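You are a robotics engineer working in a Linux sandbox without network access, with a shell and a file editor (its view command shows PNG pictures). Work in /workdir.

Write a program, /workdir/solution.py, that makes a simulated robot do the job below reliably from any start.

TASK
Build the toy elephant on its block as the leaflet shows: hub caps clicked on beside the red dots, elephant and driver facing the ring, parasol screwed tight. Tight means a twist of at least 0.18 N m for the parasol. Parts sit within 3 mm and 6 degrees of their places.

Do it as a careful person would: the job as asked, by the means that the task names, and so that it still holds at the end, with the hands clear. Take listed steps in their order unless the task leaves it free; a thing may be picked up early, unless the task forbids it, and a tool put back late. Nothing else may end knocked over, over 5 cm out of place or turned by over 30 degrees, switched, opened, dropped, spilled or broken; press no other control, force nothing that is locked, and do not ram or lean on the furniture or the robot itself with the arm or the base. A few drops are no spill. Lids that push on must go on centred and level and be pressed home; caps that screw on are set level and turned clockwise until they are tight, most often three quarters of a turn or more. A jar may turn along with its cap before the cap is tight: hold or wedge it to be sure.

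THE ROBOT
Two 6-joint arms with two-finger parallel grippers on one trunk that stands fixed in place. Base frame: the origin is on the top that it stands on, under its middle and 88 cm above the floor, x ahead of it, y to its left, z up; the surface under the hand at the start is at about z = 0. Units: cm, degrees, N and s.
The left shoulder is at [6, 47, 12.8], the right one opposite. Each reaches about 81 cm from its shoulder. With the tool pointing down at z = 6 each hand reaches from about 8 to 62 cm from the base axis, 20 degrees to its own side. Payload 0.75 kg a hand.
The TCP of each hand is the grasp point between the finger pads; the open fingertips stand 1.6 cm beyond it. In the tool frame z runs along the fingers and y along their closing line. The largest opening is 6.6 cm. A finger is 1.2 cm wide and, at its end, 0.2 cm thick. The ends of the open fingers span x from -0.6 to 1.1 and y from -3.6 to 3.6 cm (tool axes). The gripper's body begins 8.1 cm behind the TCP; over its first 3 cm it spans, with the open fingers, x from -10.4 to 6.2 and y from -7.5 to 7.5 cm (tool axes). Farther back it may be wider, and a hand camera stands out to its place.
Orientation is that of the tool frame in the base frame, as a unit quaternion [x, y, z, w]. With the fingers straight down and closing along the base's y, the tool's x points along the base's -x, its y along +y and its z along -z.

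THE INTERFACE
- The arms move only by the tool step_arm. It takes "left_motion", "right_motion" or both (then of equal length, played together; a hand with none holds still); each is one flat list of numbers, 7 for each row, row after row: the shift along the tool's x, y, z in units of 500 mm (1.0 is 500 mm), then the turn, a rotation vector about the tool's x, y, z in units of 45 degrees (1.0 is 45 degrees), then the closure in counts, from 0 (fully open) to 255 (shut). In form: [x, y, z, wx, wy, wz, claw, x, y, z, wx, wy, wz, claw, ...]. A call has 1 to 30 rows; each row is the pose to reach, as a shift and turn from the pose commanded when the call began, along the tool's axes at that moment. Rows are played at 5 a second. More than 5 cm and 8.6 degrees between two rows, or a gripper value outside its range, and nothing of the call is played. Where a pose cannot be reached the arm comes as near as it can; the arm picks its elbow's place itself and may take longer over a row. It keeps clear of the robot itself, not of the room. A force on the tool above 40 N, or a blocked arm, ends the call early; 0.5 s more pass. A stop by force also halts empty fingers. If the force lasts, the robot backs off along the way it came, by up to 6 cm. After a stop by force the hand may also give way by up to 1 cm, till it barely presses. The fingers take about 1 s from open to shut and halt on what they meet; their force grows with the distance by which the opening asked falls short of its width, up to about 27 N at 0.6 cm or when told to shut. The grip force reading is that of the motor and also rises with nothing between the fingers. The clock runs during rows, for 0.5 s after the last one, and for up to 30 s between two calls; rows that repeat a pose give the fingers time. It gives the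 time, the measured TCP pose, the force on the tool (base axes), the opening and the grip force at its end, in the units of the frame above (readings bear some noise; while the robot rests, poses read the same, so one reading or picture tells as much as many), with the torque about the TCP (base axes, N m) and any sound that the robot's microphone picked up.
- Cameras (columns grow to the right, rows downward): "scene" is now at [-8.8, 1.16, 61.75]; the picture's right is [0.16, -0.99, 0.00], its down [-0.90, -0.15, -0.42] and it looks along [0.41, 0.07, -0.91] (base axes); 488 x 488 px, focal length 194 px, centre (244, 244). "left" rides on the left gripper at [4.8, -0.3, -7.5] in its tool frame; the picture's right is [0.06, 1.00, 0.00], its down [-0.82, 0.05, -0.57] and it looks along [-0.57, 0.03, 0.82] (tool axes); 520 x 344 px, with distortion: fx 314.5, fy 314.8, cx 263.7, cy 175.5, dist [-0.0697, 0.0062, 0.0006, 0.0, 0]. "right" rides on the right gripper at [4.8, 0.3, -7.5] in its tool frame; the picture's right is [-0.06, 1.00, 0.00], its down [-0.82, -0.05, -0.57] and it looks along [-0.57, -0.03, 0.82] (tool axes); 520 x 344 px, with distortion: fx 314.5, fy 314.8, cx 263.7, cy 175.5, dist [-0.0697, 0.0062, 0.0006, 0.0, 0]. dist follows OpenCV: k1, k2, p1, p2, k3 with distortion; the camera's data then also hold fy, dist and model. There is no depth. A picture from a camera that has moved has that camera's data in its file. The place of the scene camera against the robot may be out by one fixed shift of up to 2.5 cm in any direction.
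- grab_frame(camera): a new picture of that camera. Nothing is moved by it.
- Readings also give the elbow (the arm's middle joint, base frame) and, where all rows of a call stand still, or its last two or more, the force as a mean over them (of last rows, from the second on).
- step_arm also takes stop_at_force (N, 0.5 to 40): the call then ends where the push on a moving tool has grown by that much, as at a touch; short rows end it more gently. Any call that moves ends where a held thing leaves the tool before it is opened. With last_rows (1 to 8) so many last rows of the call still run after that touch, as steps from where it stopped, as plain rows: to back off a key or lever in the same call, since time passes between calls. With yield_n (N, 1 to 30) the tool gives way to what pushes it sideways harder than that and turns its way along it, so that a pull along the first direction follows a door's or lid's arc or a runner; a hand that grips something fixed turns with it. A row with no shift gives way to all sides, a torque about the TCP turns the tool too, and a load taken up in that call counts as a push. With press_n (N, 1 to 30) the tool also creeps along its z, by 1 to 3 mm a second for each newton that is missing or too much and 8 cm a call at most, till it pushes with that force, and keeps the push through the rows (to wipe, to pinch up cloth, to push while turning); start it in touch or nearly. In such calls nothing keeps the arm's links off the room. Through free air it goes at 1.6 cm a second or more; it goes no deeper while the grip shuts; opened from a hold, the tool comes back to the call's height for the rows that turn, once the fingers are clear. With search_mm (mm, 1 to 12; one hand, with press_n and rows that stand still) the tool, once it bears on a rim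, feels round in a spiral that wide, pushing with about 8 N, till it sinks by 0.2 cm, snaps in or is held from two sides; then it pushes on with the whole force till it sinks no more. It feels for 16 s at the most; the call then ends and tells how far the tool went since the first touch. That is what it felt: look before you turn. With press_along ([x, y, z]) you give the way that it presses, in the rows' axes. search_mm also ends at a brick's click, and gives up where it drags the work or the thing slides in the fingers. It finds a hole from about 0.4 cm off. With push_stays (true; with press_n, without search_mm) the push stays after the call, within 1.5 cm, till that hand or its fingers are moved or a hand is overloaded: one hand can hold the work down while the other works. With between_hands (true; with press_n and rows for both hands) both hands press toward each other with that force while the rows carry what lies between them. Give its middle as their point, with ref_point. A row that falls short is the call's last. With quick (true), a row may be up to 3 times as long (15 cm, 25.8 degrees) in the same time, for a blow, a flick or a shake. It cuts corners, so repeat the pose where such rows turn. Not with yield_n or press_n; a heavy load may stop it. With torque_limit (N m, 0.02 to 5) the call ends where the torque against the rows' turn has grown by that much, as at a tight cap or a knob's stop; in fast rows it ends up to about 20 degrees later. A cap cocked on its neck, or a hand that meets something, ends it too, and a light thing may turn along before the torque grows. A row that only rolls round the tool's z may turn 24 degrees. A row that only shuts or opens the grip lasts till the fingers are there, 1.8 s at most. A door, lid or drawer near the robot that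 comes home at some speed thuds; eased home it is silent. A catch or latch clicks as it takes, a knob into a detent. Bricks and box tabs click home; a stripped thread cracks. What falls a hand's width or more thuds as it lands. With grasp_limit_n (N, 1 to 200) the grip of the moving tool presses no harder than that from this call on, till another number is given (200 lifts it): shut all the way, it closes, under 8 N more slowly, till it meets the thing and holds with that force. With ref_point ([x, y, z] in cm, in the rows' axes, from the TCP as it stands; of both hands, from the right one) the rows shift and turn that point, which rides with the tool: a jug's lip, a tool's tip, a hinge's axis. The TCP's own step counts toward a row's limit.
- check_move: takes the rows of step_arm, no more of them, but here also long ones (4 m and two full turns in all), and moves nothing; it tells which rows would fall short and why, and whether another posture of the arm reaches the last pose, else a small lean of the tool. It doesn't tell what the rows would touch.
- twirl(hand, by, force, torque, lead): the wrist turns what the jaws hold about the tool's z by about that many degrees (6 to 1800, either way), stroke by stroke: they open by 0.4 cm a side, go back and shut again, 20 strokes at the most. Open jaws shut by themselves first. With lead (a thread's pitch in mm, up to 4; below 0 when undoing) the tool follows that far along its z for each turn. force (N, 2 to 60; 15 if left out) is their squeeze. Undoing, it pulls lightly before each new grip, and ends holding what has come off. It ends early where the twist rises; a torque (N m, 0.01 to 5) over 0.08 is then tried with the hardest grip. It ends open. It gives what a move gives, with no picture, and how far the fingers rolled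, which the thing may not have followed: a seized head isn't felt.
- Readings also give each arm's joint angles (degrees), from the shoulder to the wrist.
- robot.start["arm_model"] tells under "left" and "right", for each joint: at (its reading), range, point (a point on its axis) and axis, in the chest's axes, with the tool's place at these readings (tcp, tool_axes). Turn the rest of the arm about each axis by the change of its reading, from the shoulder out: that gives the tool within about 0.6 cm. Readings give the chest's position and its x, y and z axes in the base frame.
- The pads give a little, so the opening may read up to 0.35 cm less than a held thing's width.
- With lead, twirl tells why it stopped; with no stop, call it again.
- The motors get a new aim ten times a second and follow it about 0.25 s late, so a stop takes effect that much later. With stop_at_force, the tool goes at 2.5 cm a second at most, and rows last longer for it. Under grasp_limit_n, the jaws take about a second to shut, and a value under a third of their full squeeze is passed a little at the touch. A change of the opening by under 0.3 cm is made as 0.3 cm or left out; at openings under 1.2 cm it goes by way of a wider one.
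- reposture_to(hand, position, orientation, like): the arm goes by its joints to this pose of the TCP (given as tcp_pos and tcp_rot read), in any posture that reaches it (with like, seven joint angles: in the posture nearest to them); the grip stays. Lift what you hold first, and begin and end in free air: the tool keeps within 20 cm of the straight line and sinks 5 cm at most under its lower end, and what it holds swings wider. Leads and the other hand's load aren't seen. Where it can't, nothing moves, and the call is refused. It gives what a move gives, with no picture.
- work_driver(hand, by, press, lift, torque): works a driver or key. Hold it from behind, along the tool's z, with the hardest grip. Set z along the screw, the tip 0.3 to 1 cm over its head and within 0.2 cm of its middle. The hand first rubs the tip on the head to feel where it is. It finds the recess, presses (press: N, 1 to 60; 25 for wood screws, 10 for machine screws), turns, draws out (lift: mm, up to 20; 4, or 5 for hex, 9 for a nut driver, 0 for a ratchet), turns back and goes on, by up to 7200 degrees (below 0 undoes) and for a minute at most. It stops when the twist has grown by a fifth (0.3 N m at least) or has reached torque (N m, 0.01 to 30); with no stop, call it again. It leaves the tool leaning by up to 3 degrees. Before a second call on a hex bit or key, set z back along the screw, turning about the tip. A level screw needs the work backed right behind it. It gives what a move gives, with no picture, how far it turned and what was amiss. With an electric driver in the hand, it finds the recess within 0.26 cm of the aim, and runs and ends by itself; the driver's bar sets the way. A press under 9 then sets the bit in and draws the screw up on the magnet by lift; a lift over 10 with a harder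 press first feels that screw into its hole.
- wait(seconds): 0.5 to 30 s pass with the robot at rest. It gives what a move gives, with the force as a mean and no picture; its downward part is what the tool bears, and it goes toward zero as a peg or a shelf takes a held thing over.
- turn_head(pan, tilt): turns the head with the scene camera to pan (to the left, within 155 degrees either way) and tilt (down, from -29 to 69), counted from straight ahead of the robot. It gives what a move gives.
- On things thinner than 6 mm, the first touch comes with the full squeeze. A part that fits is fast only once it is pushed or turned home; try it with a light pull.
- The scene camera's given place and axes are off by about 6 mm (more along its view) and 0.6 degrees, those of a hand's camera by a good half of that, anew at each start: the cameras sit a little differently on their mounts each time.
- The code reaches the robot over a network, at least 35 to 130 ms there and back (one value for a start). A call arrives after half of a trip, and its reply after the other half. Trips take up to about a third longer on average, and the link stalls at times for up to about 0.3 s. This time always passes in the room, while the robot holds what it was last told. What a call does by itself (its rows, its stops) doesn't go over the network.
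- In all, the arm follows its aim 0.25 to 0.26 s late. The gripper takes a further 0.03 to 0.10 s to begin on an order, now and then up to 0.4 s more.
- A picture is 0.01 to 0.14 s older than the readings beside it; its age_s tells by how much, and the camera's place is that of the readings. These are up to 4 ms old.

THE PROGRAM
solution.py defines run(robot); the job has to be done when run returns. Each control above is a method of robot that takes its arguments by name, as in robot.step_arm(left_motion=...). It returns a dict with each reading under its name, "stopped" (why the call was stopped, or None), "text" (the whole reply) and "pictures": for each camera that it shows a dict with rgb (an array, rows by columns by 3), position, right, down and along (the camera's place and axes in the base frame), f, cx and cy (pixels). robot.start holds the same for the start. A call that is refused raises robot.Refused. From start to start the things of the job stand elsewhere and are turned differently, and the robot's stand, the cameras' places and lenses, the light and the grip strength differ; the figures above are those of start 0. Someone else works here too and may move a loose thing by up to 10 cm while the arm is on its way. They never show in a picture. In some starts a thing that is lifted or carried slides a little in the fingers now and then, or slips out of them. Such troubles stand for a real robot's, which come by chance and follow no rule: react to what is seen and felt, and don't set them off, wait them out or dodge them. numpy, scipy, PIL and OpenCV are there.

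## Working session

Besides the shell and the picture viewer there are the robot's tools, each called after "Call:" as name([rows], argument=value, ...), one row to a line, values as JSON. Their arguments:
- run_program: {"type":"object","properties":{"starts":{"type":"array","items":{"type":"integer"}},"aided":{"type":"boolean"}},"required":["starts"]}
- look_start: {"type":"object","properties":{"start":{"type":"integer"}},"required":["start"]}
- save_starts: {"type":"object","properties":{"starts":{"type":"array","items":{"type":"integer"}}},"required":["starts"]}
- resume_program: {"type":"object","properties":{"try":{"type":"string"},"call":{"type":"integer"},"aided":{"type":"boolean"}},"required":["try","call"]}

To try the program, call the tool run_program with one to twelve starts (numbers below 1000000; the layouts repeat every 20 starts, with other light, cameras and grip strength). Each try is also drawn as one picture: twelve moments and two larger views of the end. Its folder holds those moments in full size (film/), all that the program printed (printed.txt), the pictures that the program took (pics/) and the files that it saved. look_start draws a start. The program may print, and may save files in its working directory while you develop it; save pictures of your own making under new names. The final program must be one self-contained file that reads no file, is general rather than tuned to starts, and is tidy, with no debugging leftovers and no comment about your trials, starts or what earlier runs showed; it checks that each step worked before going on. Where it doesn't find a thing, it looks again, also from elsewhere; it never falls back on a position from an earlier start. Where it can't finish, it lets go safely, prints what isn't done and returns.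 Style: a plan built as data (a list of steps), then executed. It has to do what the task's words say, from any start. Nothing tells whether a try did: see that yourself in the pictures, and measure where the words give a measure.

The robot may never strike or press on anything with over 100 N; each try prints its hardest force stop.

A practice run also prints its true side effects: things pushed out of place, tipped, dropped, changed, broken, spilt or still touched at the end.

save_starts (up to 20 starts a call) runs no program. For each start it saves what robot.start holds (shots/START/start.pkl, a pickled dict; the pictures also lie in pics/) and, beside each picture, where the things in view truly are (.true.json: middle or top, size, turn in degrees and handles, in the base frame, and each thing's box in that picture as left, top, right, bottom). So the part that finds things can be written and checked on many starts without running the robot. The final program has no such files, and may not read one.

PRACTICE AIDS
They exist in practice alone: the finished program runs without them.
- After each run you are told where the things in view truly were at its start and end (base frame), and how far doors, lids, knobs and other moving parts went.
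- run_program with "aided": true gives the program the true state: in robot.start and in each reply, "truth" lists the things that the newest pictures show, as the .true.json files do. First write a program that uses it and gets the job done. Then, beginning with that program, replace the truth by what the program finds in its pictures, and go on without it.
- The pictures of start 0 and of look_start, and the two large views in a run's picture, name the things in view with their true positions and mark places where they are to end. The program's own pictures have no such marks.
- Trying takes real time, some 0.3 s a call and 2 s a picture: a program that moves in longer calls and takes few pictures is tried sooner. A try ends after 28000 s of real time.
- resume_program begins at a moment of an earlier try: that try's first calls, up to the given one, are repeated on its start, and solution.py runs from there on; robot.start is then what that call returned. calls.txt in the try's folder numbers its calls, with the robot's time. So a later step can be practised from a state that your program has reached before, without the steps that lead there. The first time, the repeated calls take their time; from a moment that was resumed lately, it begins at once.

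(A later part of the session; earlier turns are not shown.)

```bash
cd /workdir; cat src/a_geometry.py src/c_kinematics.py src/c_models.py
```

```text
import heapq
from collections import Counter, namedtuple
from contextlib import suppress
from functools import cached_property, lru_cache
from itertools import chain, islice, product

import cv2
import numpy as np
from scipy.linalg import block_diag
from scipy.spatial import cKDTree
from scipy.spatial.transform import Rotation

# ---------------------------------------------------------------- geometry
# Lengths are in cm and angles in degrees. A pose is a 4 x 4 matrix.

X, Y, Z = np.eye(3)
inv = np.linalg.inv
norm = np.linalg.norm


def unit(v):
    v = np.asarray(v, float)
    return v / norm(v)


def shift(x, y=None, z=None):
    pose = np.eye(4)
    pose[:3, 3] = x if y is None else (x, y, z)
    return pose


def turn(rotvec):
    pose = np.eye(4)
    pose[:3, :3] = cv2.Rodrigues(np.radians(np.asarray(rotvec, float)))[0]
    return pose


def rx(angle):
    return turn(X * angle)


def ry(angle):
    return turn(Y * angle)


def rz(angle):
    return turn(Z * angle)


def nudge(twist):
    """The pose of a shift (first three numbers) and a rotation vector (last three)."""
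    pose = turn(twist[3:6])
    pose[:3, 3] = twist[:3]
    return pose


def twist_of(pose):
    return np.r_[pose[:3, 3], Rotation.from_matrix(pose[:3, :3]).as_rotvec(degrees=True)]


def frame(origin, z, x):
    """The pose at origin with this z axis and its x axis as near to x as can be."""
    z = unit(z)
    x = unit(np.asarray(x, float) - z * np.dot(x, z))
    pose = shift(origin)
    pose[:3, :3] = np.column_stack([x, np.cross(z, x), z])
    return pose


def apply(pose, points):
    return np.asarray(points, float) @ pose[:3, :3].T + pose[:3, 3]


def about(point, rotation):
    """This rotation, carried out about a point."""
    return shift(point) @ rotation @ shift(-np.asarray(point, float))


def heading(v):
    return np.degrees(np.arctan2(v[1], v[0]))


def angle_between(a, b):
    return np.degrees(np.arctan2(norm(np.cross(a, b)), np.dot(a, b)))


def wrap(angle):
    return (angle + 180) % 360 - 180


def turn_onto(a, b):
    """The smallest rotation that takes direction a to direction b."""
    axis = np.cross(a, b)
    return turn(axis / max(norm(axis), 1e-12) * angle_between(a, b))


# ---------------------------------------------------------------- the arms' geometry
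# Joint angles are counted about the z, y, y, z, y and z axes of the links.

SIDES = ("left", "right")
SHOULDER = {"left": np.array([6, 47, 12.8]), "right": np.array([6, -47, 12.8])}
JOINT_AXES = (2, 1, 1, 2, 1, 2)
LINKS = np.array([(0, 0, 0), (5.955, 0, 30), (0, 0, 30), (0, 0, 0), (0, 0, 0), (0, 0, 19.98)])
JOINT_RANGE = np.array([(-76.5, 76.5), (-45, 70), (12, 158), (-170, 170), (8, 126), (-175, 175)])


def link_poses(side, joints):
    """The poses at the six joints and at the tool, for one or many sets of joint angles."""
    joints = np.radians(joints)
    pose, poses = shift(SHOULDER[side]), []
    for k, axis in enumerate(JOINT_AXES):
        spin = np.tile(np.eye(4), joints.shape[:-1] + (1, 1))
        a, b = (axis + 1) % 3, (axis + 2) % 3
        spin[..., a, a] = spin[..., b, b] = np.cos(joints[..., k])
        spin[..., b, a] = np.sin(joints[..., k])
        spin[..., a, b] = -spin[..., b, a]
        poses.append(pose @ spin)
        pose = poses[-1] @ shift(LINKS[k])
    return poses + [pose]


def tool_pose(side, joints):
    return link_poses(side, joints)[-1]


def joints_for(side, pose):
    """The elbow-up joint angles for one or many tool poses; NaN beyond the arm's reach."""
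    x, y, z = np.moveaxis(pose[..., :3, 3] - pose[..., :3, 2] * LINKS[5, 2] - SHOULDER[side], -1, 0)
    upper, lower, crook = norm(LINKS[1]), LINKS[2, 2], np.arctan2(LINKS[1, 0], LINKS[1, 2])
    cosine = (x * x + y * y + z * z - upper ** 2 - lower ** 2) / (2 * upper * lower)
    bend = np.arccos(np.where(abs(cosine) <= 1, cosine, np.nan))
    lean = np.arctan2(np.hypot(x, y), z) - np.arctan2(lower * np.sin(bend), upper + lower * cosine) - crook
    arm = np.degrees(np.stack([np.arctan2(y, x), lean, bend + crook, 0 * x, 0 * x, 0 * x], -1))
    wrist = np.swapaxes(tool_pose(side, arm), -1, -2)[..., :3, :3] @ pose[..., :3, :3]
    arm[..., 3] = np.degrees(np.arctan2(wrist[..., 1, 2], wrist[..., 0, 2]))
    arm[..., 4] = np.degrees(np.arccos(np.clip(wrist[..., 2, 2], -1, 1)))
    arm[..., 5] = np.degrees(np.arctan2(wrist[..., 2, 1], -wrist[..., 2, 0]))
    return arm


def joint_room(joints):
    """How far the joints are from the nearest end of their ranges."""
    return np.nan_to_num(np.minimum(joints - JOINT_RANGE[:, 0], JOINT_RANGE[:, 1] - joints).min(-1), nan=-99)


def jacobian(side, joints):
    """The tool's shift and turn, along its own axes, for a degree of each joint."""
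    *links, tool = link_poses(side, joints)
    axes = np.array([link[:3, axis] for link, axis in zip(links, JOINT_AXES)])
    arms = tool[:3, 3] - np.array([link[:3, 3] for link in links])
    return np.hstack([np.radians(np.cross(axes, arms)) @ tool[:3, :3], axes @ tool[:3, :3]]).T


def adjoint(pose):
    """Carries a small shift and turn from a pose's own axes to those that the pose is given in."""
    matrix = np.zeros((6, 6))
    matrix[:3, :3] = matrix[3:, 3:] = pose[:3, :3]
    matrix[:3, 3:] = np.radians(np.cross(pose[:3, 3], pose[:3, :3].T).T)
    return matrix


# ---------------------------------------------------------------- the things' shapes


def finger_solids(opening):
    """Both fingers in the tool's frame. Each is a loop; a row holds x, z and thickness outside, then inside."""
    loop = np.array([(-0.15, 1.60, 0.16, 0.20, -0.17, 0.55), (0.85, 1.59, 0.17, 0.22, -0.17, 0.55),
                     (1.91, -3.88, 2.08, 1.02, -4.34, 1.68), (2.74, -4.75, 1.95, 1.91, -5.28, 1.71),
                     (2.75, -5.28, 1.92, 1.93, -5.44, 1.74), (2.41, -5.75, 1.89, 1.80, -5.58, 1.90),
                     (-2.80, -5.75, 1.93, -1.78, -5.55, 1.69), (-2.18, -3.88, 1.98, -1.12, -3.75, 1.67),
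                     (-1.72, -2.65, 1.63, -0.94, -3.28, 1.56)])
    x, z = loop[:, [3, 3, 0, 0]], loop[:, [4, 4, 1, 1]]
    y = opening / 2 - 0.014 + 0.105 * (1.6 - z) + loop[:, [5, 5, 2, 2]] * (0, 1, 1, 0)
    rings = np.stack([x, y, z], -1)
    return [loft(half, BLACK, closed=True) for half in (rings, rings[:, ::-1] * (1, -1, 1))]


def cart_solids():
    """From the middle of the deck's top; x points away from the ring, y away from the red dots."""
    solids = [prism(rounded(14.0, 6.4, 0.8), -0.65, 0), ring(0.79, 0.14, shift(-7.74, 0, -0.24))]
    solids += [spot(0.35, shift(x, y, 0), HOLE) for x in (-2.31, 2.69) for y in (-1.35, 1.35)]
    for x in (-4.42, 4.42):
        solids += [spot(0.39, shift(x, -2.58, 0), RED),
                   lathe([(0.72, -3.18), (0.72, 3.18)], shift(x, 0, -1.35) @ rx(90))]
        solids += [spot(0.34, shift(x, 3.18 * end, -1.35) @ rx(-90 * end), HOLE) for end in (1, -1)]
    return solids


def stand_solids():
    """The block that the cart rests on, in the frame of a cart that lies squarely on it."""
    return [box((-3.49, -3.36, -5.63), (3.49, 3.36, -0.65), colour=WOOD),
            *(box((-1.08, 3.36 * side, -5.63), (1.08, 4.05 * side, -0.22), colour=WOOD) for side in (1, -1))]


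def wheel_solids():
    """From the hub's middle, with z along the bore."""
    return [lathe([(1.95, -0.26), (2.38, -0.26), (2.38, 0.26), (1.95, 0.26)], sides=36, closed=True),
            lathe([(0.41, -0.5), (0.7, -0.5), (0.7, 0.5), (0.41, 0.5)], closed=True)]


def axle_solids():
    """From the middle of its wheel, with z toward the tip."""
    return [wheel_solids()[0], lathe([(0.7, -0.5), (0.7, 0.5)]),
            lathe([(0.29, 0.5), (0.29, 8.05), (0.22, 8.15), (0.22, 8.75), (0.17, 8.87)], sides=16)]


def cap_solids():
    """From the middle of its mouth, with z toward the closed end."""
    return [lathe([(0.79, 0), (0.79, 0.08)]),
            lathe([(0.8, 0.08), (0.8, 1.05), (0.72, 1.24), (0.55, 1.4), (0.29, 1.53)], colour=RED),
            spot(0.29, rx(180), HOLE), spot(0.28, shift(0, 0, 1.53), BRASS)]


def rest_solids():
    """The axle rest; the axles' tips point along x."""
    solids = [box((-6.0, -6.5, 0), (6.0, 6.5, 0.5), colour=WOOD)]
    for y in (-3.4, 3.4):
        solids += [box((-1.5, y + 0.38 * side, 0.5), (3.5, y + 0.89 * side, 3.14), colour=WOOD) for side in (1, -1)]
    return solids


def rack_solids():
    """The wheel rack; x points from the caps to the wheels."""
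    return [box((-5.5, -7.0, 0), (5.5, 7.0, 0.55), colour=WOOD),
            box((1.82, -6.5, 0.55), (4.25, 6.5, 1.6), colour=WOOD),
            box((-4.42, -6.5, 0.55), (-2.08, 6.5, 2.12), colour=WOOD),
            *(box((-4.3, y + 0.85 * side, 2.12), (-2.1, y + 1.1 * side, 2.35), colour=WOOD, weight=0)
              for y in (-3.4, 3.4) for side in (1, -1))]


def holder_solids():
    """The parasol's block."""
    return [box((-3.0, -3.0, 0), (3.0, 3.0, 2.0), colour=WOOD), spot(0.73, shift(0, 0, 2.0), HOLE)]


def leaflet_solids():
    """The leaning leaflet; it faces along -x."""
    return [prism([(-9.65, 0.8), (9.65, 0), (5.2, 26.5)], -21.0, 21.0, rx(90), colour=WHITE)]


def elephant_solids():
    """From the soles' level under the post; x points to the tail."""
    solids = [egg((2.06, 2.47, 4.27), shift(0.02, 0, 5.49) @ ry(90), 32),
              egg((1.7, 1.76, 1.85), shift(-5.03, 0, 6.54) @ ry(90)),
              lathe([(1.14, 7.4), (1.14, 7.83)]), lathe([(0.27, 7.83), (0.27, 9.35)], sides=12),
              lathe([(0.87, 7.9), (0.87, 8.4)], shift(-4.83, 0, 0)),
              box((-4.83 - 0.25, -0.25, 8.4), (-4.83 + 0.25, 0.25, 9.08)),
              hose([(-6.11, 0, 6.42), (-7.45, 0, 5.37), (-7.59, 0, 4.02), (-7.74, 0, 2.59), (-8.45, 0, 2.12),
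                    (-9.08, 0, 2.35), (-9.44, 0, 3.21)], (1.04, 0.78, 0.62, 0.49, 0.38, 0.34, 0.31), weight=0.5),
              hose([(4.15, 0, 6.15), (4.85, 0, 5.2), (4.81, 0, 2.85)], (0.16, 0.17, 0.22), weight=0.3)]
    for side in (1, -1):
        solids += [egg((1.64, 1.18, 0.2), shift(-3.92, 2.16 * side, 6.32) @ rz(32.0 * side) @ ry(90) @ rx(90),
                       weight=0.5),
                   hose([(-6.09, 0.94 * side, 5.52), (-6.88, 1.23 * side, 4.77), (-7.81, 1.31 * side, 4.63)],
                        (0.24, 0.19, 0.08), colour=WHITE, weight=0.3)]
        for x in (-2.5, 2.5):
            solids += [lathe([(0.87, 0), (0.87, 0.46), (0.78, 0.72), (0.83, 0.9), (0.72, 1.24), (0.82, 2.94),
                              (1.03, 4.65)], shift(x, 1.35 * side, 0), 16),
                       lathe([(0.24, -0.5), (0.29, -0.41), (0.29, 0)], shift(x, 1.35 * side, 0), 12)]
    return solids


def saddle_solids():
    """From the lower end of its hole; the flaps hang down on either side of x."""
    half = np.array([(2.8, -2.93, 2.6, -2.93), (2.8, -1.04, 2.6, -1.15), (1.39, 0.23, 1.3, 0)])
    rings = [[(-2.0, v, w), (2.0, v, w), (2.0, y, z), (-2.0, y, z)]
             for y, z, v, w in np.vstack([half, half[::-1] * (-1, 1, -1, 1)])]
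    return [loft(rings, RED), spot(0.34, shift(0, 0, 0.23), HOLE),
            *(box((-2.0, 2.6 * side, -3.2), (2.0, 2.8 * side, -2.93), weight=0.5) for side in (1, -1))]


def seat_solids():
    """From the middle of its underside."""
    return [lathe([(0.34, 0), (1.3, 0), (1.85, 0.32), (1.88, 1.7), (2.07, 1.77), (2.09, 1.97), (1.69, 1.97),
                   (1.68, 0.35), (0.34, 0.35)], sides=36, closed=True)]


def driver_solids():
    """From the middle of its underside; it faces along -x."""
    return [lathe([(0.83, 0), (0.83, 0.9)]),
            lathe([(0.82, 0.9), (0.61, 1.26), (0.59, 1.5), (0.75, 2.12), (0.72, 2.31), (0.52, 2.57), (0.3, 2.72)],
                  colour=GREEN),
            egg((0.52, 0.52, 0.54), shift(0, 0, 3.1), 16),
            egg((0.7, 0.7, 0.4), shift(0, 0, 3.55), colour=WHITE),
            hose([(-0.55, -0.68, 0.44), (-1.15, -0.66, 0.48), (-1.28, -0.33, 0.45), (-1.28, 0.33, 0.45),
                  (-1.15, 0.66, 0.48), (-0.55, 0.68, 0.44)], [0.26] * 6, weight=0.7),
            *(hose([(-0.05, 0.74 * side, 2.22), (-0.6, 0.89 * side, 1.64), (-1.24, 0.33 * side, 1.72)], [0.17] * 3,
                   weight=0.7) for side in (1, -1))]


def parasol_solids():
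    """From the mouth of its sleeve."""
    return [lathe([(0.6, 0), (0.6, 1.37), (0.3, 1.78), (0.3, 4.78)], sides=16),
            lathe([(2.4, 4.78), (2.4, 5.62)], sides=36),
            lathe([(2.4, 5.62), (1.99, 6.05), (1.33, 6.49), (0.31, 6.76)], sides=36, colour=GREEN),
            lathe([(0.24, 6.76), (0.3, 7.25), (0.05, 7.85)], sides=12, weight=0.3)]


def hand_solids():
    """The gripper's rail, motor and cameras, in the tool's frame."""
    return [box((-2.5, -7.5, -10.2), (2.5, 7.5, -7.2), colour=BLACK),
            box((-3.0, -3.0, -23.0), (3.0, 3.0, -10.2), colour=BLACK),
            box((-10.6, -2.3, -14.0), (-3.0, 2.3, -10.0), colour=BLACK),
            box((4.2, -1.2, -9.6), (6.3, 1.2, -7.4), colour=BLACK)]


def mast_solids():
    """The robot's mast and the feet of its arms, in the base frame."""
    return [lathe([(4.9, 0), (4.9, 4.5), (3.6, 4.6), (3.2, 11.0)], colour=BLACK),
            lathe([(2.1, 0), (2.1, 36.0)], shift(0, 0, 11.0) @ ry(-13), colour=BLACK),
            *(lathe([(10.3, 0), (10.3, 1.5), (6.5, 1.6), (6.5, 17.0)], shift(x, y, 0), colour=BLACK)
              for x, y, _ in SHOULDER.values())]


@lru_cache(maxsize=64)
def shape_of(solids, *sizes):
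    return Shape(*solids(*sizes))
```

```bash
cd /workdir; cat src/g_hand.py src/i_grips.py
```

```text
# ---------------------------------------------------------------- moving a hand

FULL_OPENING, STAND_OFF = 6.6, 4.0
PARKED = np.array([0, -25, 100, 0, 105, 0.0])
STIFFNESS = np.array([300, 470, 640, 120, 150, 25])  # of the joints, in N cm for a degree
SWAY = spread_of(0.08, 0.2)
JITTER = spread_of(0.008, 0.04)
# Balls round the gripper's body in the tool's frame: x, y, z and radius.
HAND_BALLS = np.array([*((0, y, -8.8, 2.9) for y in (-5.6, -2.8, 0, 2.8, 5.6)), (5.2, 0, -8.4, 1.9),
                       (-4.5, 0, -11.5, 3.0), (-8.4, 0, -12.0, 3.8), (0, 0, -13, 4.0), (0, 0, -17, 4.0),
                       (0, 0, -21, 4.8)])


class Trouble(Exception):
    """Something did not go as it should."""


@lru_cache(maxsize=64)
def finger_balls(opening):
    """Small balls along the edges of both fingers."""
    rings = finger_solids(opening)[0].vertices.reshape(-1, 4, 3)
    tip, root = rings[[0, 1], 2:], rings[[7, 2], 2:]
    shares = np.linspace(0, 1, 16) * np.linspace(0.4, 1, 16)
    rails = tip + (root - tip) * shares[:, None, None, None]
    points = np.concatenate([rails, rails.mean(1, keepdims=True)], 1).reshape(-1, 3)
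    balls = np.vstack([np.c_[points, 0.03 * (1.6 - points[:, 2])],
                       *((x, opening / 2 + 1.7, -5.6, 1.5) for x in (-1.5, 1.5))])
    return np.vstack([balls, balls * (1, -1, 1, 1)])


@lru_cache(maxsize=64)
def shape_balls(shape):
    """Balls strewn evenly over a shape."""
    size = shape.radius / 6
    _, first = np.unique(np.round(shape.skin[0] / size), axis=0, return_index=True)
    return np.c_[shape.skin[0][first], np.full(len(first), 0.1)]


def room_among(bodies, middles, radii, most):
    """The room between each ball and the nearest of these (shape, pose) pairs, up to `most`."""
    radii = np.broadcast_to(radii, middles.shape[:-1])
    room = np.full(radii.shape, float(most))
    low, high = middles.reshape(-1, 3).min(0), middles.reshape(-1, 3).max(0)
    for shape, pose in bodies:
        middle = apply(pose, shape.middle)
        if norm(middle - np.clip(middle, low, high)) < shape.radius + most + 5:
            points = apply(inv(pose), middles)
            near = norm(np.maximum(abs(points - shape.middle) - shape.half, 0), axis=-1) - radii < room
            distances = shape.tree.query(points[near], distance_upper_bound=most + 5, eps=0.1)[0]
            room[near] = np.minimum(room[near], distances - radii[near])
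    return room


class Hand:
    """One arm with its gripper and camera."""

    def __init__(self, robot, scene, side):
        self.robot, self.scene, self.side = robot, scene, side
        self.linkage = scene.add(Linkage(side), np.diag([1.0, 1.0, 1.0, 2.2, 2.2, 2.2]) ** 2)
        self.tool = scene.add(Node(parent=self.linkage), SWAY)
        mount = inv(self.read_pose(robot.start)) @ Picture(robot.start["pictures"][side]).read_pose
        self.camera = scene.add(Camera(side, mount, self.tool), spread_of((0.2, 0.2, 0.35), 0.25))
        self.linkage.joints = joints_for(side, self.read_pose(robot.start))
        self.take_reading(robot.start)
        self.aim, self.claw, self.held, self.width = self.joints, 0, None, 0
        # Friction leaves each joint this far from its aim after it has moved down, and after it has moved up.
        self.lag = np.array([(0.12, 2.0, 0.75, 0.15, 0.18, 0.17), (-0.1, 0.08, -0.02, -0.14, -0.19, -0.17)])
        scene.hands[side] = self

    @property
    def joints(self):
        return self.linkage.joints

    @property
    def fingers(self):
        return shape_of(finger_solids, self.opening)

    @property
    def other(self):
        return self.scene.hands[SIDES[1 - SIDES.index(self.side)]]

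    def read_pose(self, reply):
        pose = shift(reply[f"{self.side}_tcp_pos"])
        pose[:3, :3] = Rotation.from_quat(reply[f"{self.side}_tcp_rot"]).as_matrix()
        return pose

    def take_reading(self, reply):
        self.opening = reply[f"{self.side}_opening"]
        self.force, self.torque = np.array(reply[f"{self.side}_ft_force"]), np.array(reply[f"{self.side}_torque"])
        self.take_pose(self.read_pose(reply))

    def take_pose(self, read_pose):
        joints = joints_for(self.side, read_pose)
        self.scene.fade(self.tool, np.exp(-norm(joints - self.joints) / 120), SWAY)
        self.scene.loosen(self.tool, JITTER)
        self.linkage.joints = joints
        self.linkage.correct(0)

    def joints_to(self, pose):
        """The joint readings at which the tool truly has this pose, or these poses."""
        return joints_for(self.side, pose @ inv(self.tool.local)) - self.linkage.offsets

    def pose_at(self, joints):
        return tool_pose(self.side, joints + self.linkage.offsets) @ self.tool.local

    def call(self, method, **arguments):
        try:
            reply = getattr(self.robot, method)(**arguments)
        except self.robot.Refused as refusal:
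            raise Trouble(f"the robot refused a move: {refusal}") from None
        for hand in self.scene.hands.values():
            hand.take_reading(reply)
        self.reply = reply
        self.scene.sounds += str(reply.get("heard", ""))
        return reply

    def play(self, aims, **options):
        """Plays one row for each set of joint aims; tells whether the arm went through with them."""
        aims = np.vstack([spaced(self.side, np.array([self.aim, aims[0]]), 1.0, ease=False)[1:-1], aims])
        for first in range(0, len(aims), 30):
            poses = inv(tool_pose(self.side, self.aim)) @ tool_pose(self.side, aims[first:first + 30])
            rows = [(*twist_of(pose) / np.repeat([50, 45], 3), self.claw) for pose in poses]
            reply = self.call("step_arm", **{f"{self.side}_motion": np.ravel(rows).tolist()}, **options)
            self.aim = aims[first:first + 30][-1]
            if reply["stopped"] or any("reach" in key for key in reply):
                self.take_aim()
                self.other.take_aim()
                self.reply = reply
                return False
        return True

    def friction(self, joints):
        """The middle and the half width of the band in which the joints come to rest about their aims."""
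        reach = norm((tool_pose(self.side, joints) @ (0, 0, -13, 1))[..., :2] - SHOULDER[self.side][:2], axis=-1)
        scale = 1 + np.multiply.outer(reach / 37 - 1, (0, 1, 0, 0, 0, 0))
        return scale * self.lag.mean(0), scale * (self.lag[0] - self.lag[1]) / 2

    def take_aim(self):
        """Makes the arm's aim known again, by aiming where it stands."""
        self.aim = self.joints - self.friction(self.joints)[0]
        pose = tool_pose(self.side, self.aim)
        try:
            self.call("reposture_to", hand=self.side, position=pose[:3, 3].tolist(),
                      orientation=Rotation.from_matrix(pose[:3, :3]).as_quat().tolist())
        except Trouble:
            self.aim = self.joints

    def relax(self):
        """Stops pushing."""
        aim = self.joints - self.friction(self.joints)[0]
        self.play(spaced(self.side, np.array([self.aim, aim]), 0.3)[1:])

    def follow(self, path, pace=1.0, free=True, force=np.zeros(3), **options):
        """Moves through joint readings, each joint aimed ahead by its friction and by its share of a force."""
        path = spaced(self.side, np.vstack([self.joints, path]), pace)
        ahead = np.minimum(np.arange(1, len(path)) + 1, len(path) - 1)
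        ways = np.tanh((path[ahead] - path[np.maximum(ahead - 4, 0)]) / (0.04, 0.04, 0.06, 0.12, 0.12, 0.12))
        torques = force @ self.pose_at(path[-1])[:3, :3] @ np.degrees(jacobian(self.side, path[-1])[:3])
        middle, half = self.friction(path)
        rests = path - middle + torques / STIFFNESS
        aims = rests + half * np.vstack([ways[0], ways])
        done = self.play([*aims, aims[-1], *([aims[-1], rests[-1]] if free else [])], **options)
        if done and free:
            misses = np.clip(self.joints - path[-1], -0.5, 0.5) * (abs(ways[-1]) > 0.9)
            self.lag += misses * np.where([ways[-1] < 0, ways[-1] > 0], 0.35, 0.12)
        return done

    def line_to(self, pose, start=None):
        """Joint readings along a straight way to a pose."""
        start = self.tool.pose if start is None else start
        step = twist_of(inv(start) @ pose)
        count = int(max(norm(step[:3]) / 0.5, norm(step[3:]) / 3)) + 1
        return self.joints_to(np.array([start @ nudge(step * (k + 1) / count) for k in range(count)]))

    def glide(self, pose, pace=0.3, **options):
        path = self.line_to(pose)
        if joint_room(path).min() < 0:
            raise Trouble(f"the {self.side} hand cannot reach there")
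        return self.follow(path, pace, **options)

    def error_at(self, pose, point):
        """How far a point of the tool, in cm, and the tool's axes, in degrees, are from a pose."""
        off = inv(self.tool.pose) @ pose
        return norm(apply(off, point) - point), norm(twist_of(off)[3:])

    def settle(self, pose, point=np.zeros(3), within=0.1, pace=0.3):
        """Goes straight to a pose and corrects until the readings agree."""
        for _ in range(4):
            distance, angle = self.error_at(pose, point)
            if distance < within and angle < 0.4 + 4 * within:
                break
            if not self.glide(pose, pace):
                raise Trouble(f"the {self.side} hand met something")
        if self.error_at(pose, point)[0] > 0.8:
            raise Trouble(f"the {self.side} hand does not get to its goal")

    def grip(self, opening, limit=200):
        self.claw = int(round(255 * (1 - np.clip(opening / FULL_OPENING, 0, 1))))
        self.play([self.aim] * 3, grasp_limit_n=limit)

    # ------------------------------------------------------------ keeping clear

    def balls(self, joints, opening, load):
        """Balls round the arm and its load at many joint readings: their middles, and their radii."""
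        links = link_poses(self.side, joints + self.linkage.offsets)
        tools = links[-1] @ self.tool.local
        balls = [HAND_BALLS, finger_balls(round(opening, 1))]
        if load:
            carried = shape_balls(load[0].shape)
            balls.append(np.c_[apply(load[1], carried[:, :3]), carried[:, 3]])
        balls = np.vstack(balls)
        middles = balls[:, :3] @ np.swapaxes(tools[:, :3, :3], 1, 2) + tools[:, None, :3, 3]
        elbow, wrist = links[2][:, None, :3, 3], links[4][:, None, :3, 3]
        forearm = elbow + (wrist - elbow) * np.linspace(0, 0.85, 6)[:, None]
        return np.concatenate([middles, forearm], 1), np.r_[balls[:, 3], np.full(6, 4.8)]

    def holds(self):
        return self.held is not None and abs(self.opening - self.width) < 0.5

    def load(self):
        return (self.held, self.held.local) if self.held else None

    def clearance(self, joints, opening=None, load=None, but=(), most=3.0, alone=False):
        """The room between the arm and all else at many joint readings; up to `most`, and negative out of reach."""
        joints = np.atleast_2d(joints)
        reached = joint_room(joints) >= 0
        middles, radii = self.balls(np.where(reached[:, None], joints, PARKED),
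                                    self.opening if opening is None else opening, load)
        bodies = self.scene.obstacles([*but, self.held])
        room = np.minimum(middles[..., 2] - radii, room_among(bodies, middles, radii, most))
        if not alone:
            others, other_radii = self.other.balls(self.other.joints[None], self.other.opening, None)
            for large in (other_radii > 1, other_radii <= 1):
                distances, nearest = cKDTree(others[0, large]).query(middles, k=[1, 2, 3], distance_upper_bound=15)
                gaps = (distances - np.r_[other_radii[large], 0][nearest]).min(2) - radii
                room = np.minimum(room, gaps - 1.0)
        return np.where(reached, room.min(1), -9)

    def route(self, goal, margin=1.5):
        """A way through free air to these joint readings, as a list of such readings."""
        stops = [self.joints, goal, PARKED]
        for end in (self.joints, goal):
            pose = self.pose_at(end)
            inward = unit((SHOULDER[self.side] - pose[:3, 3]) * (1, 1, 0))
            ways = [*(Z * up + inward * back for up, back in ((4, 0), (9, 1), (15, 4), (22, 9), (5, 7), (12, 14))),
                    -5 * pose[:3, 2], -11 * pose[:3, 2]]
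            stops += list(self.joints_to(np.array([shift(way) @ pose for way in ways])))
            stops += [end + (0, -lift, 0, 0, 0, 0) for lift in (12, 30)]
        stops = np.array(stops)
        rooms = self.clearance(stops, load=self.load())
        usable = [k for k in range(len(stops)) if k < 2 or rooms[k] > margin]
        queue, reached = [(0.0, 0.0, [0])], set()
        while queue:
            _, length, way = heapq.heappop(queue)
            if way[-1] in reached or (len(way) > 1 and not self.is_clear(stops, rooms, way[-2:], margin)):
                continue
            if way[-1] == 1:
                return stops[way[1:]]
            reached.add(way[-1])
            for k in usable:
                if k not in reached:
                    total = length + travel(stops[way[-1]], stops[k]) + 5
                    heapq.heappush(queue, (total + travel(stops[k], goal), total, way + [k]))
        raise Trouble(f"the {self.side} hand finds no free way")

    def is_clear(self, stops, rooms, leg, margin):
        """Whether a leg keeps the margin, or near its ends at least the room that they have."""
        path = spaced(self.side, stops[leg], 0.3, ease=False)
        needed = np.full(len(path), float(margin))
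        for end, steps in zip(leg, (np.arange(len(path)), np.arange(len(path))[::-1])):
            needed = np.minimum(needed, min(rooms[end] - 0.05, 0.7 * rooms[end]) + 0.12 * steps)
        return all((self.clearance(path[k::4], load=self.load(), most=margin + 0.1) >= needed[k::4]).all()
                   for k in (2, 0, 1, 3) if k < len(path))

    def travel_to(self, joints, margin=1.5, opening=None):
        if not self.follow(self.route(joints, margin), 0.75 if self.held else 1.0):
            raise Trouble(f"the {self.side} hand was stopped on its way")
        if opening is not None and abs(opening - self.opening) > 0.3:
            self.grip(opening)

    def park(self):
        if abs(self.joints - PARKED).max() > 5:
            self.travel_to(PARKED)

    def retreat(self):
        """Opens the empty fingers and backs them out from wherever they are."""
        if self.opening > 0.3:
            self.grip(self.widest_opening(self.tool.pose, self.opening, 0.4, []))
        if self.clearance(self.joints)[0] < 1.5:
            with suppress(Trouble):
                self.glide(self.tool.pose @ shift(0, 0, -STAND_OFF), 0.25)
        self.park()

    def widest_opening(self, pose, width, least, but):
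        """The widest opening round a part with which the fingers keep clear at a pose."""
        openings = [min(width + gap, FULL_OPENING) for gap in (6, 2.6, 1.8, 1.2, 0.8, least)]
        rooms = np.array([self.clearance(self.joints_to(pose), opening, but=but, alone=True)[0] for opening in openings])
        return openings[np.argmax(rooms >= min(0.4, rooms[-1] - 0.02))]


def travel(joints, others):
    return norm((joints - others) * (1, 1, 0.8, 0.4, 0.4, 0.25))


def spaced(side, path, pace, ease=True):
    """A path of joint angles cut into rows; at pace 1 a row goes 3.2 cm or 6 degrees at the most."""
    counts = abs(np.diff(path, axis=0)).max(1).astype(int) + 1
    fine = np.vstack([path[:1], *(np.linspace(a, b, n + 1)[1:] for a, b, n in zip(path, path[1:], counts))])
    poses = tool_pose(side, fine)
    lengths = np.maximum(norm(np.diff(poses[:, :3, 3], axis=0), axis=1) / 3.2,
                         np.degrees(norm(np.diff(poses[:, :3, :3], axis=0), axis=(1, 2))) / np.sqrt(2) / 6)
    run = np.r_[0, np.cumsum(lengths + 1e-9)] / pace
    speeds = np.ones(int(run[-1]) + 1 + 2 * ease)
    if ease:
        speeds = np.minimum(speeds, 0.34 * np.minimum(np.arange(len(speeds)) + 1, len(speeds) - np.arange(len(speeds))))
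    marks = np.r_[0, np.cumsum(speeds)] / speeds.sum() * run[-1]
    return np.column_stack([np.interp(marks, run, column) for column in fine.T])


# ---------------------------------------------------------------- ways to hold a part

# The fingers close on `middle` along the thing's y axis, turned about z by `facing`. They touch it with one
# of the `pads` (x and z in the tool's frame), the first being best. The tool points along the thing's -z axis
# and then leans about the closing line, at best by `lean`.
Pinch = namedtuple("Pinch", "middle facing width pads lean leans cost", defaults=[0])
RIM_PADS, PADS = [(-0.05, 1.1), (0.05, 1.35)], [(0.3, 0.9), (0.3, 1.35)]
PINCHES = {
    "axle": [Pinch((0, 0, 0), 0, 4.76, RIM_PADS, -120, (-170, -80)), Pinch((0, 0, 0), 0, 4.76, RIM_PADS, 40, (30, 50))],
    "wheel": [Pinch((0, 0, 0), 0, 4.76, RIM_PADS, 60, (10, 90))],
    "cap": [Pinch((0, 0, 0.7), 0, 1.6, [(0.3, 1.2)], 60, (10, 90))],
    "elephant": [Pinch((-0.3, 0, 5.5), facing, 4.92, [(0.3, 0.7)], 0, (-60, 60)) for facing in (0, 180)],
    "saddle": [Pinch((0, 0, -1.6), 0, 5.6, PADS, -10, (-130, 130))],
    "seat": [Pinch((0, 0, 1.86), 0, 4.16, PADS, -10, (-140, 140))],
    "driver": [*(Pinch((0, 0, 0.75), facing, 1.75, [(0.3, 1.3)], 0, (-110, 110)) for facing in (0, 180)),
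               *(Pinch((0, 0, 3.55), facing, 1.4, [(0.3, 1.1)], 0, (-70, 70), 5) for facing in range(0, 360, 30))],
    "parasol": [Pinch((0, 0, 5.2), 0, 4.8, PADS, -10, (-120, 120))],
    "rest": [Pinch((1.2, y, 2.5), facing, 1.78, PADS[:1], 0, (-30, 30)) for y in (-3.4, 3.4) for facing in (0, 180)],
    "rack": [Pinch((-3.2, 0, 1.5), facing, 2.36, PADS[1:], 0, (-30, 30)) for facing in (90, 270)],
    "holder": [Pinch((0, 0, 1.3), 0, 6.0, PADS, 0, (-50, 50))],
}
Grip = namedtuple("Grip", "pose middle width cost")
Hold = namedtuple("Hold", "cost hand grip turned")
# How much wider than a thing the fingers are taken to be as they come to it.
PICK_GAP = 0.8


@lru_cache
def grips_of(thing):
    """The ways to hold a thing, each with the tool's pose in the thing's frame."""
    grips = [Grip(shift(pinch.middle) @ rz(pinch.facing) @ ry(lean) @ DOWN @ shift(-x, 0, -z),
                  np.array(pinch.middle, float), pinch.width, pinch.cost + abs(lean - pinch.lean) / 25 + 1.5 * rank)
             for pinch in PINCHES[thing.name.split()[-1]] for rank, (x, z) in enumerate(pinch.pads)
             for lean in range(pinch.leans[0], pinch.leans[1] + 1, 10)]
    balls = np.vstack([HAND_BALLS, finger_balls(grips[0].width + PICK_GAP)])
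    return [grip for grip in grips if (thing.shape.tree.query(apply(grip.pose, balls[:, :3]))[0] > balls[:, 3]).all()]


@lru_cache
def look_alikes(thing):
    """The turns that leave a thing looking the same."""
    turns = [rz(angle) for angle in np.arange(0, 360, 360 / (thing.kind.spins or 36))]
    return np.array(turns + [rx(180) @ turned for turned in turns if thing.name.endswith("wheel")])


def passage(tools, way):
    """The poses that a tool passes at a thing: there, backed off from it, and along the thing's way out."""
    shares = np.linspace(0, 1, int(norm(way) / 2.5) + 2)[1:]
    return np.array([tools, tools @ shift(0, 0, -STAND_OFF), *(shift(way * share) @ tools for share in shares)])


def hold_costs(hand, tools, opening, way, but, least=0.12):
    """How awkward these tool poses are, with the fingers so far open, on a thing that comes or goes by some shift."""
    joints = hand.joints_to(passage(tools, way))
    costs = np.where(abs(joints - joints[0]).max((0, -1)) < 50, reach_cost(joints).max(0), np.inf)
    room = np.ones(costs.shape)
    for stage in joints:
        left = (costs < np.inf) & (room > least)
        if left.any():
            rooms = hand.clearance(stage[left], min(opening, FULL_OPENING), but=but, most=1.0, alone=True)
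            room[left] = np.minimum(room[left], rooms)
    return np.where(room > least, costs + 4 * (1 - room) ** 3, np.inf)


def grip_costs(hand, thing, pose, way, gap, but):
    """The cost of each grip on a thing at some pose, for each of the thing's look-alike turns."""
    grips = grips_of(thing)
    tools = pose @ look_alikes(thing) @ np.array([grip.pose for grip in grips])[:, None]
    return hold_costs(hand, tools, grips[0].width + gap, way, [thing, *but])


def best_hold(thing, pick_costs, place_costs=None):
    """The best hand and grip, given each hand's costs where the thing lies and where it is to go."""
    grips, holds = grips_of(thing), []
    for hand, costs in pick_costs.items():
        totals = costs.min(1) + [grip.cost for grip in grips] + (place_costs[hand].min(1) if place_costs else 0)
        best = totals.argmin()
        holds.append(Hold(totals[best], hand, grips[best], look_alikes(thing)[costs[best].argmin()]))
    return min(holds, key=lambda hold: hold.cost)
```

```bash
cd /workdir; cat src/h_eyes.py src/j_handling.py
```

```text
# ---------------------------------------------------------------- looking

DOWN = np.diag([-1.0, 1, -1, 1])


def reach_cost(joints):
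    """How awkward postures are: it grows near the joints' ends and near full stretch."""
    room = np.nan_to_num(np.minimum(joints - JOINT_RANGE[:, 0], JOINT_RANGE[:, 1] - joints), nan=-1)
    cost = (np.maximum(1 - room / (6, 10, 36, 20, 18, 20), 0) ** 2 * (3, 3, 6, 3, 3, 3)).sum(-1)
    return np.where((room > (1, 3, 6, 3, 3, 3)).all(-1), cost, np.inf)


class Eyes:
    """Takes the pictures and keeps the scene true to them."""

    def __init__(self, robot, scene):
        self.robot, self.scene = robot, scene
        self.hands = list(scene.hands.values())
        self.head = scene.add(Camera("scene", np.eye(4)), spread_of(1.4, 0.5))
        self.finger_looks = dict.fromkeys(SIDES, 0)

    def picture(self, camera):
        picture = Picture(self.robot.grab_frame(camera=camera.name)["pictures"][camera.name])
        if camera is self.head:
            camera.local, camera.mount = picture.read_pose @ inv(camera.mount) @ camera.local, picture.read_pose
        else:
            self.scene.hands[camera.name].take_pose(picture.read_pose @ inv(camera.mount))
        if camera.table_tint is None:
            camera.table_tint = picture.measure_table()
        picture.table_tint = camera.table_tint
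        return picture

    def look(self, hand, slacks=None):
        """Measures all that a hand's camera shows; tells for each thing whether it was there."""
        scene, camera, slacks = self.scene, hand.camera, slacks or {}
        picture = self.last = self.picture(camera)
        if not hand.held and self.finger_looks[hand.side] < 4:
            fit, accept = scene.fit(camera, picture, hand.tool, hand.fingers, [], 0)
            if fit.share > 0.3:
                self.finger_looks[hand.side] += 1
                accept()
        seen = {}
        for thing in scene.in_view(camera, picture, 42):
            if thing.name != "leaflet":
                seen[thing] = scene.measure(camera, picture, thing, slacks.get(thing))
                if thing.fit.points > 40 and not LEAST_SHARE - 0.06 < thing.fit.share < SURE_SHARE:
                    thing.confirmed = seen[thing] or (thing.confirmed and thing.name in STEADY)
        return seen

    def viewpoints(self, hands, point, distance, elevation, across, hidden):
        """Postures from which a hand's camera sees a point, as (hand, joints), the best first."""
        options = []
        grid = np.array(list(product(range(0, 360, 15), (-24, -12, 0, 12, 24), (1, 1.25, 1.6))))
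        for hand in hands:
            mount = hand.camera.local
            poses = np.array([shift(point) @ rz(turned) @ ry(elevation + raised - 55) @ DOWN
                              @ shift(-mount[:3, 3] - mount[:3, 2] * distance * far) for turned, raised, far in grid])
            joints = hand.joints_to(poses)
            costs = reach_cost(joints) + abs(grid[:, 1]) / 15 + 4 * (grid[:, 2] - 1)
            costs += 0.004 * np.nan_to_num([travel(hand.joints, j) for j in joints])
            costs += 5 * ((poses @ mount)[:, :3, 2] @ across) ** 2
            options += [(cost, hand, j, pose @ mount) for cost, j, pose in zip(costs, joints, poses) if cost < np.inf]
        for _, hand, joints, camera in sorted(options, key=lambda option: option[0]):
            blockers = [(shape, inv(camera) @ hand.camera.pose @ pose)
                        for shape, pose in self.scene.bodies(hand.camera, hidden, everything=True)
                        if shape is not hand.fingers or pose[2, 3] > 12]
            if not covered(apply(inv(camera), [point]), blockers, 0.5)[0] and hand.clearance(joints)[0] > 2.0:
                yield hand, joints

    def go_and_see(self, point, distance, elevation, across=np.zeros(3), hidden=(), hands=None):
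        """Brings a free hand's camera to bear on a point, if it can across some direction; gives that hand."""
        free = [hand for hand in hands or self.hands if not hand.held]
        for hand, joints in islice(self.viewpoints(free, point, distance, elevation, across, hidden), 6):
            with suppress(Trouble):
                hand.travel_to(joints, 2.0, opening=FULL_OPENING)
                return hand
        return None

    def overview(self, tilt=58):
        """A picture of the whole table, with the hands out of the way."""
        for hand in self.hands:
            hand.park()
        if abs(self.hands[0].reply["head pan, tilt"] - np.array([0, tilt])).max() > 2:
            self.hands[0].call("turn_head", pan=0, tilt=tilt)
        return self.picture(self.head)

    def confirm(self, thing):
        """Has a close look at where a thing should be, and for it round about."""
        view = dict(point=thing.middle, distance=19 + thing.shape.radius, elevation=55, hidden=self.scene.family(thing))
        nearest = min(self.hands, key=lambda hand: norm(SHOULDER[hand.side] - thing.middle))
        nearest.other.park()
        hand = self.go_and_see(**view, hands=[nearest])
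        if not hand:
            nearest.park()
            hand = self.go_and_see(**view)
        thing.confirmed = False
        if hand:
            seen = self.look(hand, {thing: thing.on_table(thing.pose, 0.5, 10)})
            thing.confirmed |= bool(thing.parent and seen.get(thing))
            if not thing.confirmed and self.scene.search(hand.camera, self.last, thing):
                self.look(hand)
        if not thing.confirmed:
            self.scene.forget(thing)
        return thing.confirmed

    def survey(self):
        """Finds everything on the table, or makes sure that it is still where it was."""
        scene = self.scene
        picture = self.overview()
        loose = [thing for thing in scene.things.values() if thing not in scene.family(scene["cart"])[1:]]
        for thing in loose:
            if thing.found and thing.parent is None and thing.name not in STEADY:
                fit = scene.fit(self.head, picture, thing, thing.shape, scene.bodies(self.head, [thing]), 0)[0]
                thing.confirmed &= fit.points < 20 or fit.share > HEAD_SHARE
        for thing in loose:
            if not thing.found and (thing.name not in NESTS or thing.name == "parasol"):
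                scene.search(self.head, picture, thing)
        for thing in sorted(loose[1:], key=lambda thing: (thing.parent is not None, thing.middle[1])):
            if thing.found and not thing.confirmed:
                self.confirm(thing)
        for thing in loose:
            if not thing.found:
                self.hunt(thing)

    def hunt(self, thing):
        """Looks for a thing that is not where it was, from the head and then with the hands."""
        scene, last_place = self.scene, None if thing.new else thing.middle
        scene.forget(thing)
        picture = self.overview()
        if scene.search(self.head, picture, thing) and (thing.name == "leaflet" or self.confirm(thing)):
            return
        taken = shadow(picture, scene.bodies(self.head), 1) | ~picture.table_area(self.head.pose)
        places = [place for place, _ in seeds(picture, self.head.pose, thing.shape, taken, None)][:3]
        grid = [np.array([x, y, 0.0]) for x in (10, 27, 44) for y in range(-38, 39, 19) if np.hypot(x, y) > 12]
        if last_place is not None:
            places = [last_place * (1, 1, 0), *places]
            grid.sort(key=lambda place: norm(place - last_place))
        for place in places + grid:
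            nearest = min(self.hands, key=lambda hand: norm(SHOULDER[hand.side] - place))
            nearest.other.park()
            hand = self.go_and_see(place + Z, 30, 70, hands=[nearest])
            if hand:
                self.look(hand)
                if scene.search(hand.camera, self.last, thing) and self.confirm(thing):
                    return
        raise Trouble(f"the {thing.name} is nowhere to be seen")


# ---------------------------------------------------------------- taking things up and putting them down

SLIDE = spread_of(0.3, 6)
CREEP = spread_of(0.015, 0.15)
FIXTURES = ("rest", "rack", "holder")
LIFT = 4 * Z


def lane_solids():
    """The space beside the cart through which the axles, wheels and caps come."""
    return [box((-8.5, -11, -3.6), (8.5, 16, 0))]


class Handler:
    """Moves things about on the table."""

    def __init__(self, robot):
        self.scene = Scene()
        self.hands = [Hand(robot, self.scene, side) for side in SIDES]
        self.eyes = Eyes(robot, self.scene)

    def costs_at(self, thing, pose, way=LIFT, gap=PICK_GAP, but=()):
        return {hand: grip_costs(hand, thing, pose, way, gap, but) for hand in self.hands}

    def see(self, hand, thing):
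        """Makes sure by a look that a thing still lies where it did."""
        if self.eyes.look(hand, {thing: spread_of(0.4, 5)}).get(thing) is False:
            raise Trouble(f"the {thing.name} is not where it was")

    def watch(self, hand, observer=None):
        """Measures the held thing and all round it."""
        thing = hand.held
        if not hand.holds():
            raise Trouble(f"the {thing.name} has left the fingers")
        pads = apply(inv(thing.local), (0.3, 0, 1))
        self.scene.loosen(thing, spread_about(pads, CREEP))
        for viewer in filter(None, (hand, observer)):
            self.eyes.look(viewer, {thing: spread_about(pads, SLIDE)})

    def approach(self, thing, hold):
        """Brings the open fingers round a thing."""
        hand, grip = hold.hand, hold.grip
        if hold.cost == np.inf:
            raise Trouble(f"no hand finds a grip on the {thing.name}")

        def tool(back=0.0):
            return thing.pose @ hold.turned @ grip.pose @ shift(0, 0, -back)

        hand.other.park()
        hand.travel_to(hand.joints_to(tool(STAND_OFF)), opening=FULL_OPENING)
        self.see(hand, thing)
        hand.settle(tool(2.2), within=0.3)
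        self.see(hand, thing)
        hand.grip(hand.widest_opening(tool(), grip.width, PICK_GAP, [thing]))
        hand.settle(tool(), within=0.2, pace=0.2)
        self.see(hand, thing)
        hand.settle(tool(), within=0.13, pace=0.2)

    def grasp(self, thing, hold):
        scene, hand, grip = self.scene, hold.hand, hold.grip
        self.approach(thing, hold)
        hand.grip(0)
        if abs(hand.opening - grip.width) > 0.45:
            raise Trouble(f"the fingers missed the {thing.name}")
        scene.attach(thing, hand.tool)
        hand.held, hand.width = thing, hand.opening
        middle, across = apply(hold.turned, grip.middle), thing.local[1, :3]
        scene.loosen(thing, spread_about(middle, spread_of(0.1, 2.5)))
        scene.constrain(hand.tool, thing, np.r_[across, np.radians(np.cross(middle, across))],
                        -apply(thing.local, middle)[1], 0.05)
        return hand

    def pick(self, thing, hold, way=LIFT):
        hand = self.grasp(thing, hold)
        hand.glide(shift(way) @ hand.tool.pose, 0.25)
        self.watch(hand)
        return hand

    def let_go(self, hand, base=None):
        """Opens the fingers and backs off; from then on the thing rides on this base."""
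        hand.relax()
        opening = hand.widest_opening(hand.tool.pose, hand.opening, 0.4, [])
        self.scene.attach(hand.held, base)
        hand.held = None
        hand.grip(opening)
        hand.glide(hand.tool.pose @ shift(0, 0, -STAND_OFF), 0.25)

    def best_turn(self, hand, pose, way):
        """Of the held thing's look-alike turns, the one with which it best comes to a pose."""
        thing = hand.held
        costs = hold_costs(hand, pose @ look_alikes(thing) @ inv(thing.local), hand.opening, way, [], least=-0.05)
        if costs.min() == np.inf:
            raise Trouble(f"the {hand.side} hand cannot bring the {thing.name} there in this grip")
        return look_alikes(thing)[costs.argmin()]

    def put_down(self, hand, pose):
        thing = hand.held
        pose = pose @ self.best_turn(hand, pose, LIFT)
        hand.travel_to(hand.joints_to(shift(0, 0, 3) @ pose @ inv(thing.local)))
        self.watch(hand)
        hand.settle(shift(0, 0, 0.6) @ pose @ inv(thing.local), within=0.2)
        hand.glide(shift(0, 0, -0.15) @ pose @ inv(thing.local), 0.1, free=False)
        self.let_go(hand)
        pose = shift(0, 0, -apply(thing.pose, thing.shape.vertices)[:, 2].min()) @ thing.pose
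        self.scene.reset(thing, None, pose, thing.on_table(pose, 0.5, 6) + spread_of(0.05, 2))
        self.see(hand, thing)

    def free_poses(self, thing, up):
        """Poses for a thing on the table, out of the way and with room round them, the most promising first."""
        spins = thing.kind.spins if abs(up[2]) == 1 else 1
        yaws = np.arange(0, 360 / spins, 30) if spins else [0]
        places = np.array(list(product(np.arange(6, 50, 3.0), np.arange(-39, 40, 3.0), [0])))
        bodies = self.scene.obstacles(self.scene.family(thing)) + [(shape_of(lane_solids), self.scene["cart"].pose)]
        field = room_among(bodies, places + 2 * Z, 0, 20)
        field[apply(inv(self.scene["leaflet"].pose), places)[:, 0] > -10] = 0
        reaches = np.array([norm(places - shoulder * (1, 1, 0), axis=1) for shoulder in SHOULDER.values()])
        worth = np.minimum(field - thing.shape.radius, 5) - 0.4 * np.maximum(reaches - 50, 0).max(0) \
            - 0.5 * np.maximum(28 - reaches, 0).max(0)
        taken, balls = [], shape_balls(thing.shape)
        for k in np.argsort(-worth):
            if field[k] > 3 and all(norm(places[k] - place) > 6 for place in taken):
                taken.append(places[k])
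                poses = [shift(places[k]) @ rz(yaw) @ thing.resting(up) for yaw in yaws]
                yield [pose for pose in poses if room_among(bodies, apply(pose, balls[:, :3]), 0, 3).min() > 1.8]

    def set_aside(self, hand):
        """Puts the held thing down at the first free place to which the hand can bring it."""
        thing = hand.held
        for up in [*thing.kind.ups, thing.pose[2, :3]]:
            for pose in chain(*islice(self.free_poses(thing, up), 8)):
                tools = pose @ look_alikes(thing) @ inv(thing.local)
                if hold_costs(hand, tools, hand.opening + PICK_GAP, LIFT, []).min() < 12:
                    return self.put_down(hand, pose)
        raise Trouble(f"there is no place to put the {thing.name} down")

    def plan_relay(self, thing, pick_costs, place_costs):
        """Where to put a thing down so that it can be taken anew: the cost, the first hold, and the pose."""
        best = (np.inf, None, None)
        for rank, up in enumerate(thing.kind.ups):
            for count, poses in enumerate(islice(self.free_poses(thing, up), 14)):
                for pose in poses:
                    costs = self.costs_at(thing, pose)
                    first = best_hold(thing, pick_costs, costs)
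                    option = (first.cost + best_hold(thing, costs, place_costs).cost + 2 * rank, first, pose)
                    best = min(best, option, key=lambda option: option[0])
                if best[0] < 2 + count + 2 * rank:
                    return best
        return best

    def relay(self, thing, place_costs, unless=np.inf):
        """Puts a thing down where it can be taken in a good grip, unless that costs too much."""
        cost, hold, pose = self.plan_relay(thing, self.costs_at(thing, thing.pose), place_costs)
        if cost == unless == np.inf:
            raise Trouble(f"no hand finds a way to move the {thing.name}")
        if cost < unless:
            self.put_down(self.pick(thing, hold), pose)

    def slide_aside(self, fixture, middles, radii):
        """Slides a fixture just clear of these balls."""
        family = self.scene.family(fixture)
        others = self.scene.obstacles(family)
        own = np.vstack([apply(member.pose, shape_balls(member.shape)[:, :3]) for member in family])
        for length, way in product((1.5, 2.2, 2.9, 3.6, 4.2), np.c_[circle(16), np.zeros(16)]):
            move = shift(length * way)
            if room_among([(member.shape, move @ member.pose) for member in family], middles, radii, 1).min() > 0.7 \
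                    and room_among(others, apply(move, own), 0, 1).min() > 0.7:
                hold = best_hold(fixture, self.costs_at(fixture, fixture.pose, length * way, but=family))
                if hold.cost < np.inf:
                    hand = self.grasp(fixture, hold)
                    hand.glide(move @ hand.tool.pose, 0.15, free=False)
                    self.let_go(hand)
                    self.scene.loosen(fixture, spread_of((0.2, 0.2, 0.1), (1, 1, 2)))
                    return self.see(hand, fixture)
        raise Trouble(f"the {fixture.name} cannot be slid out of the way")
```

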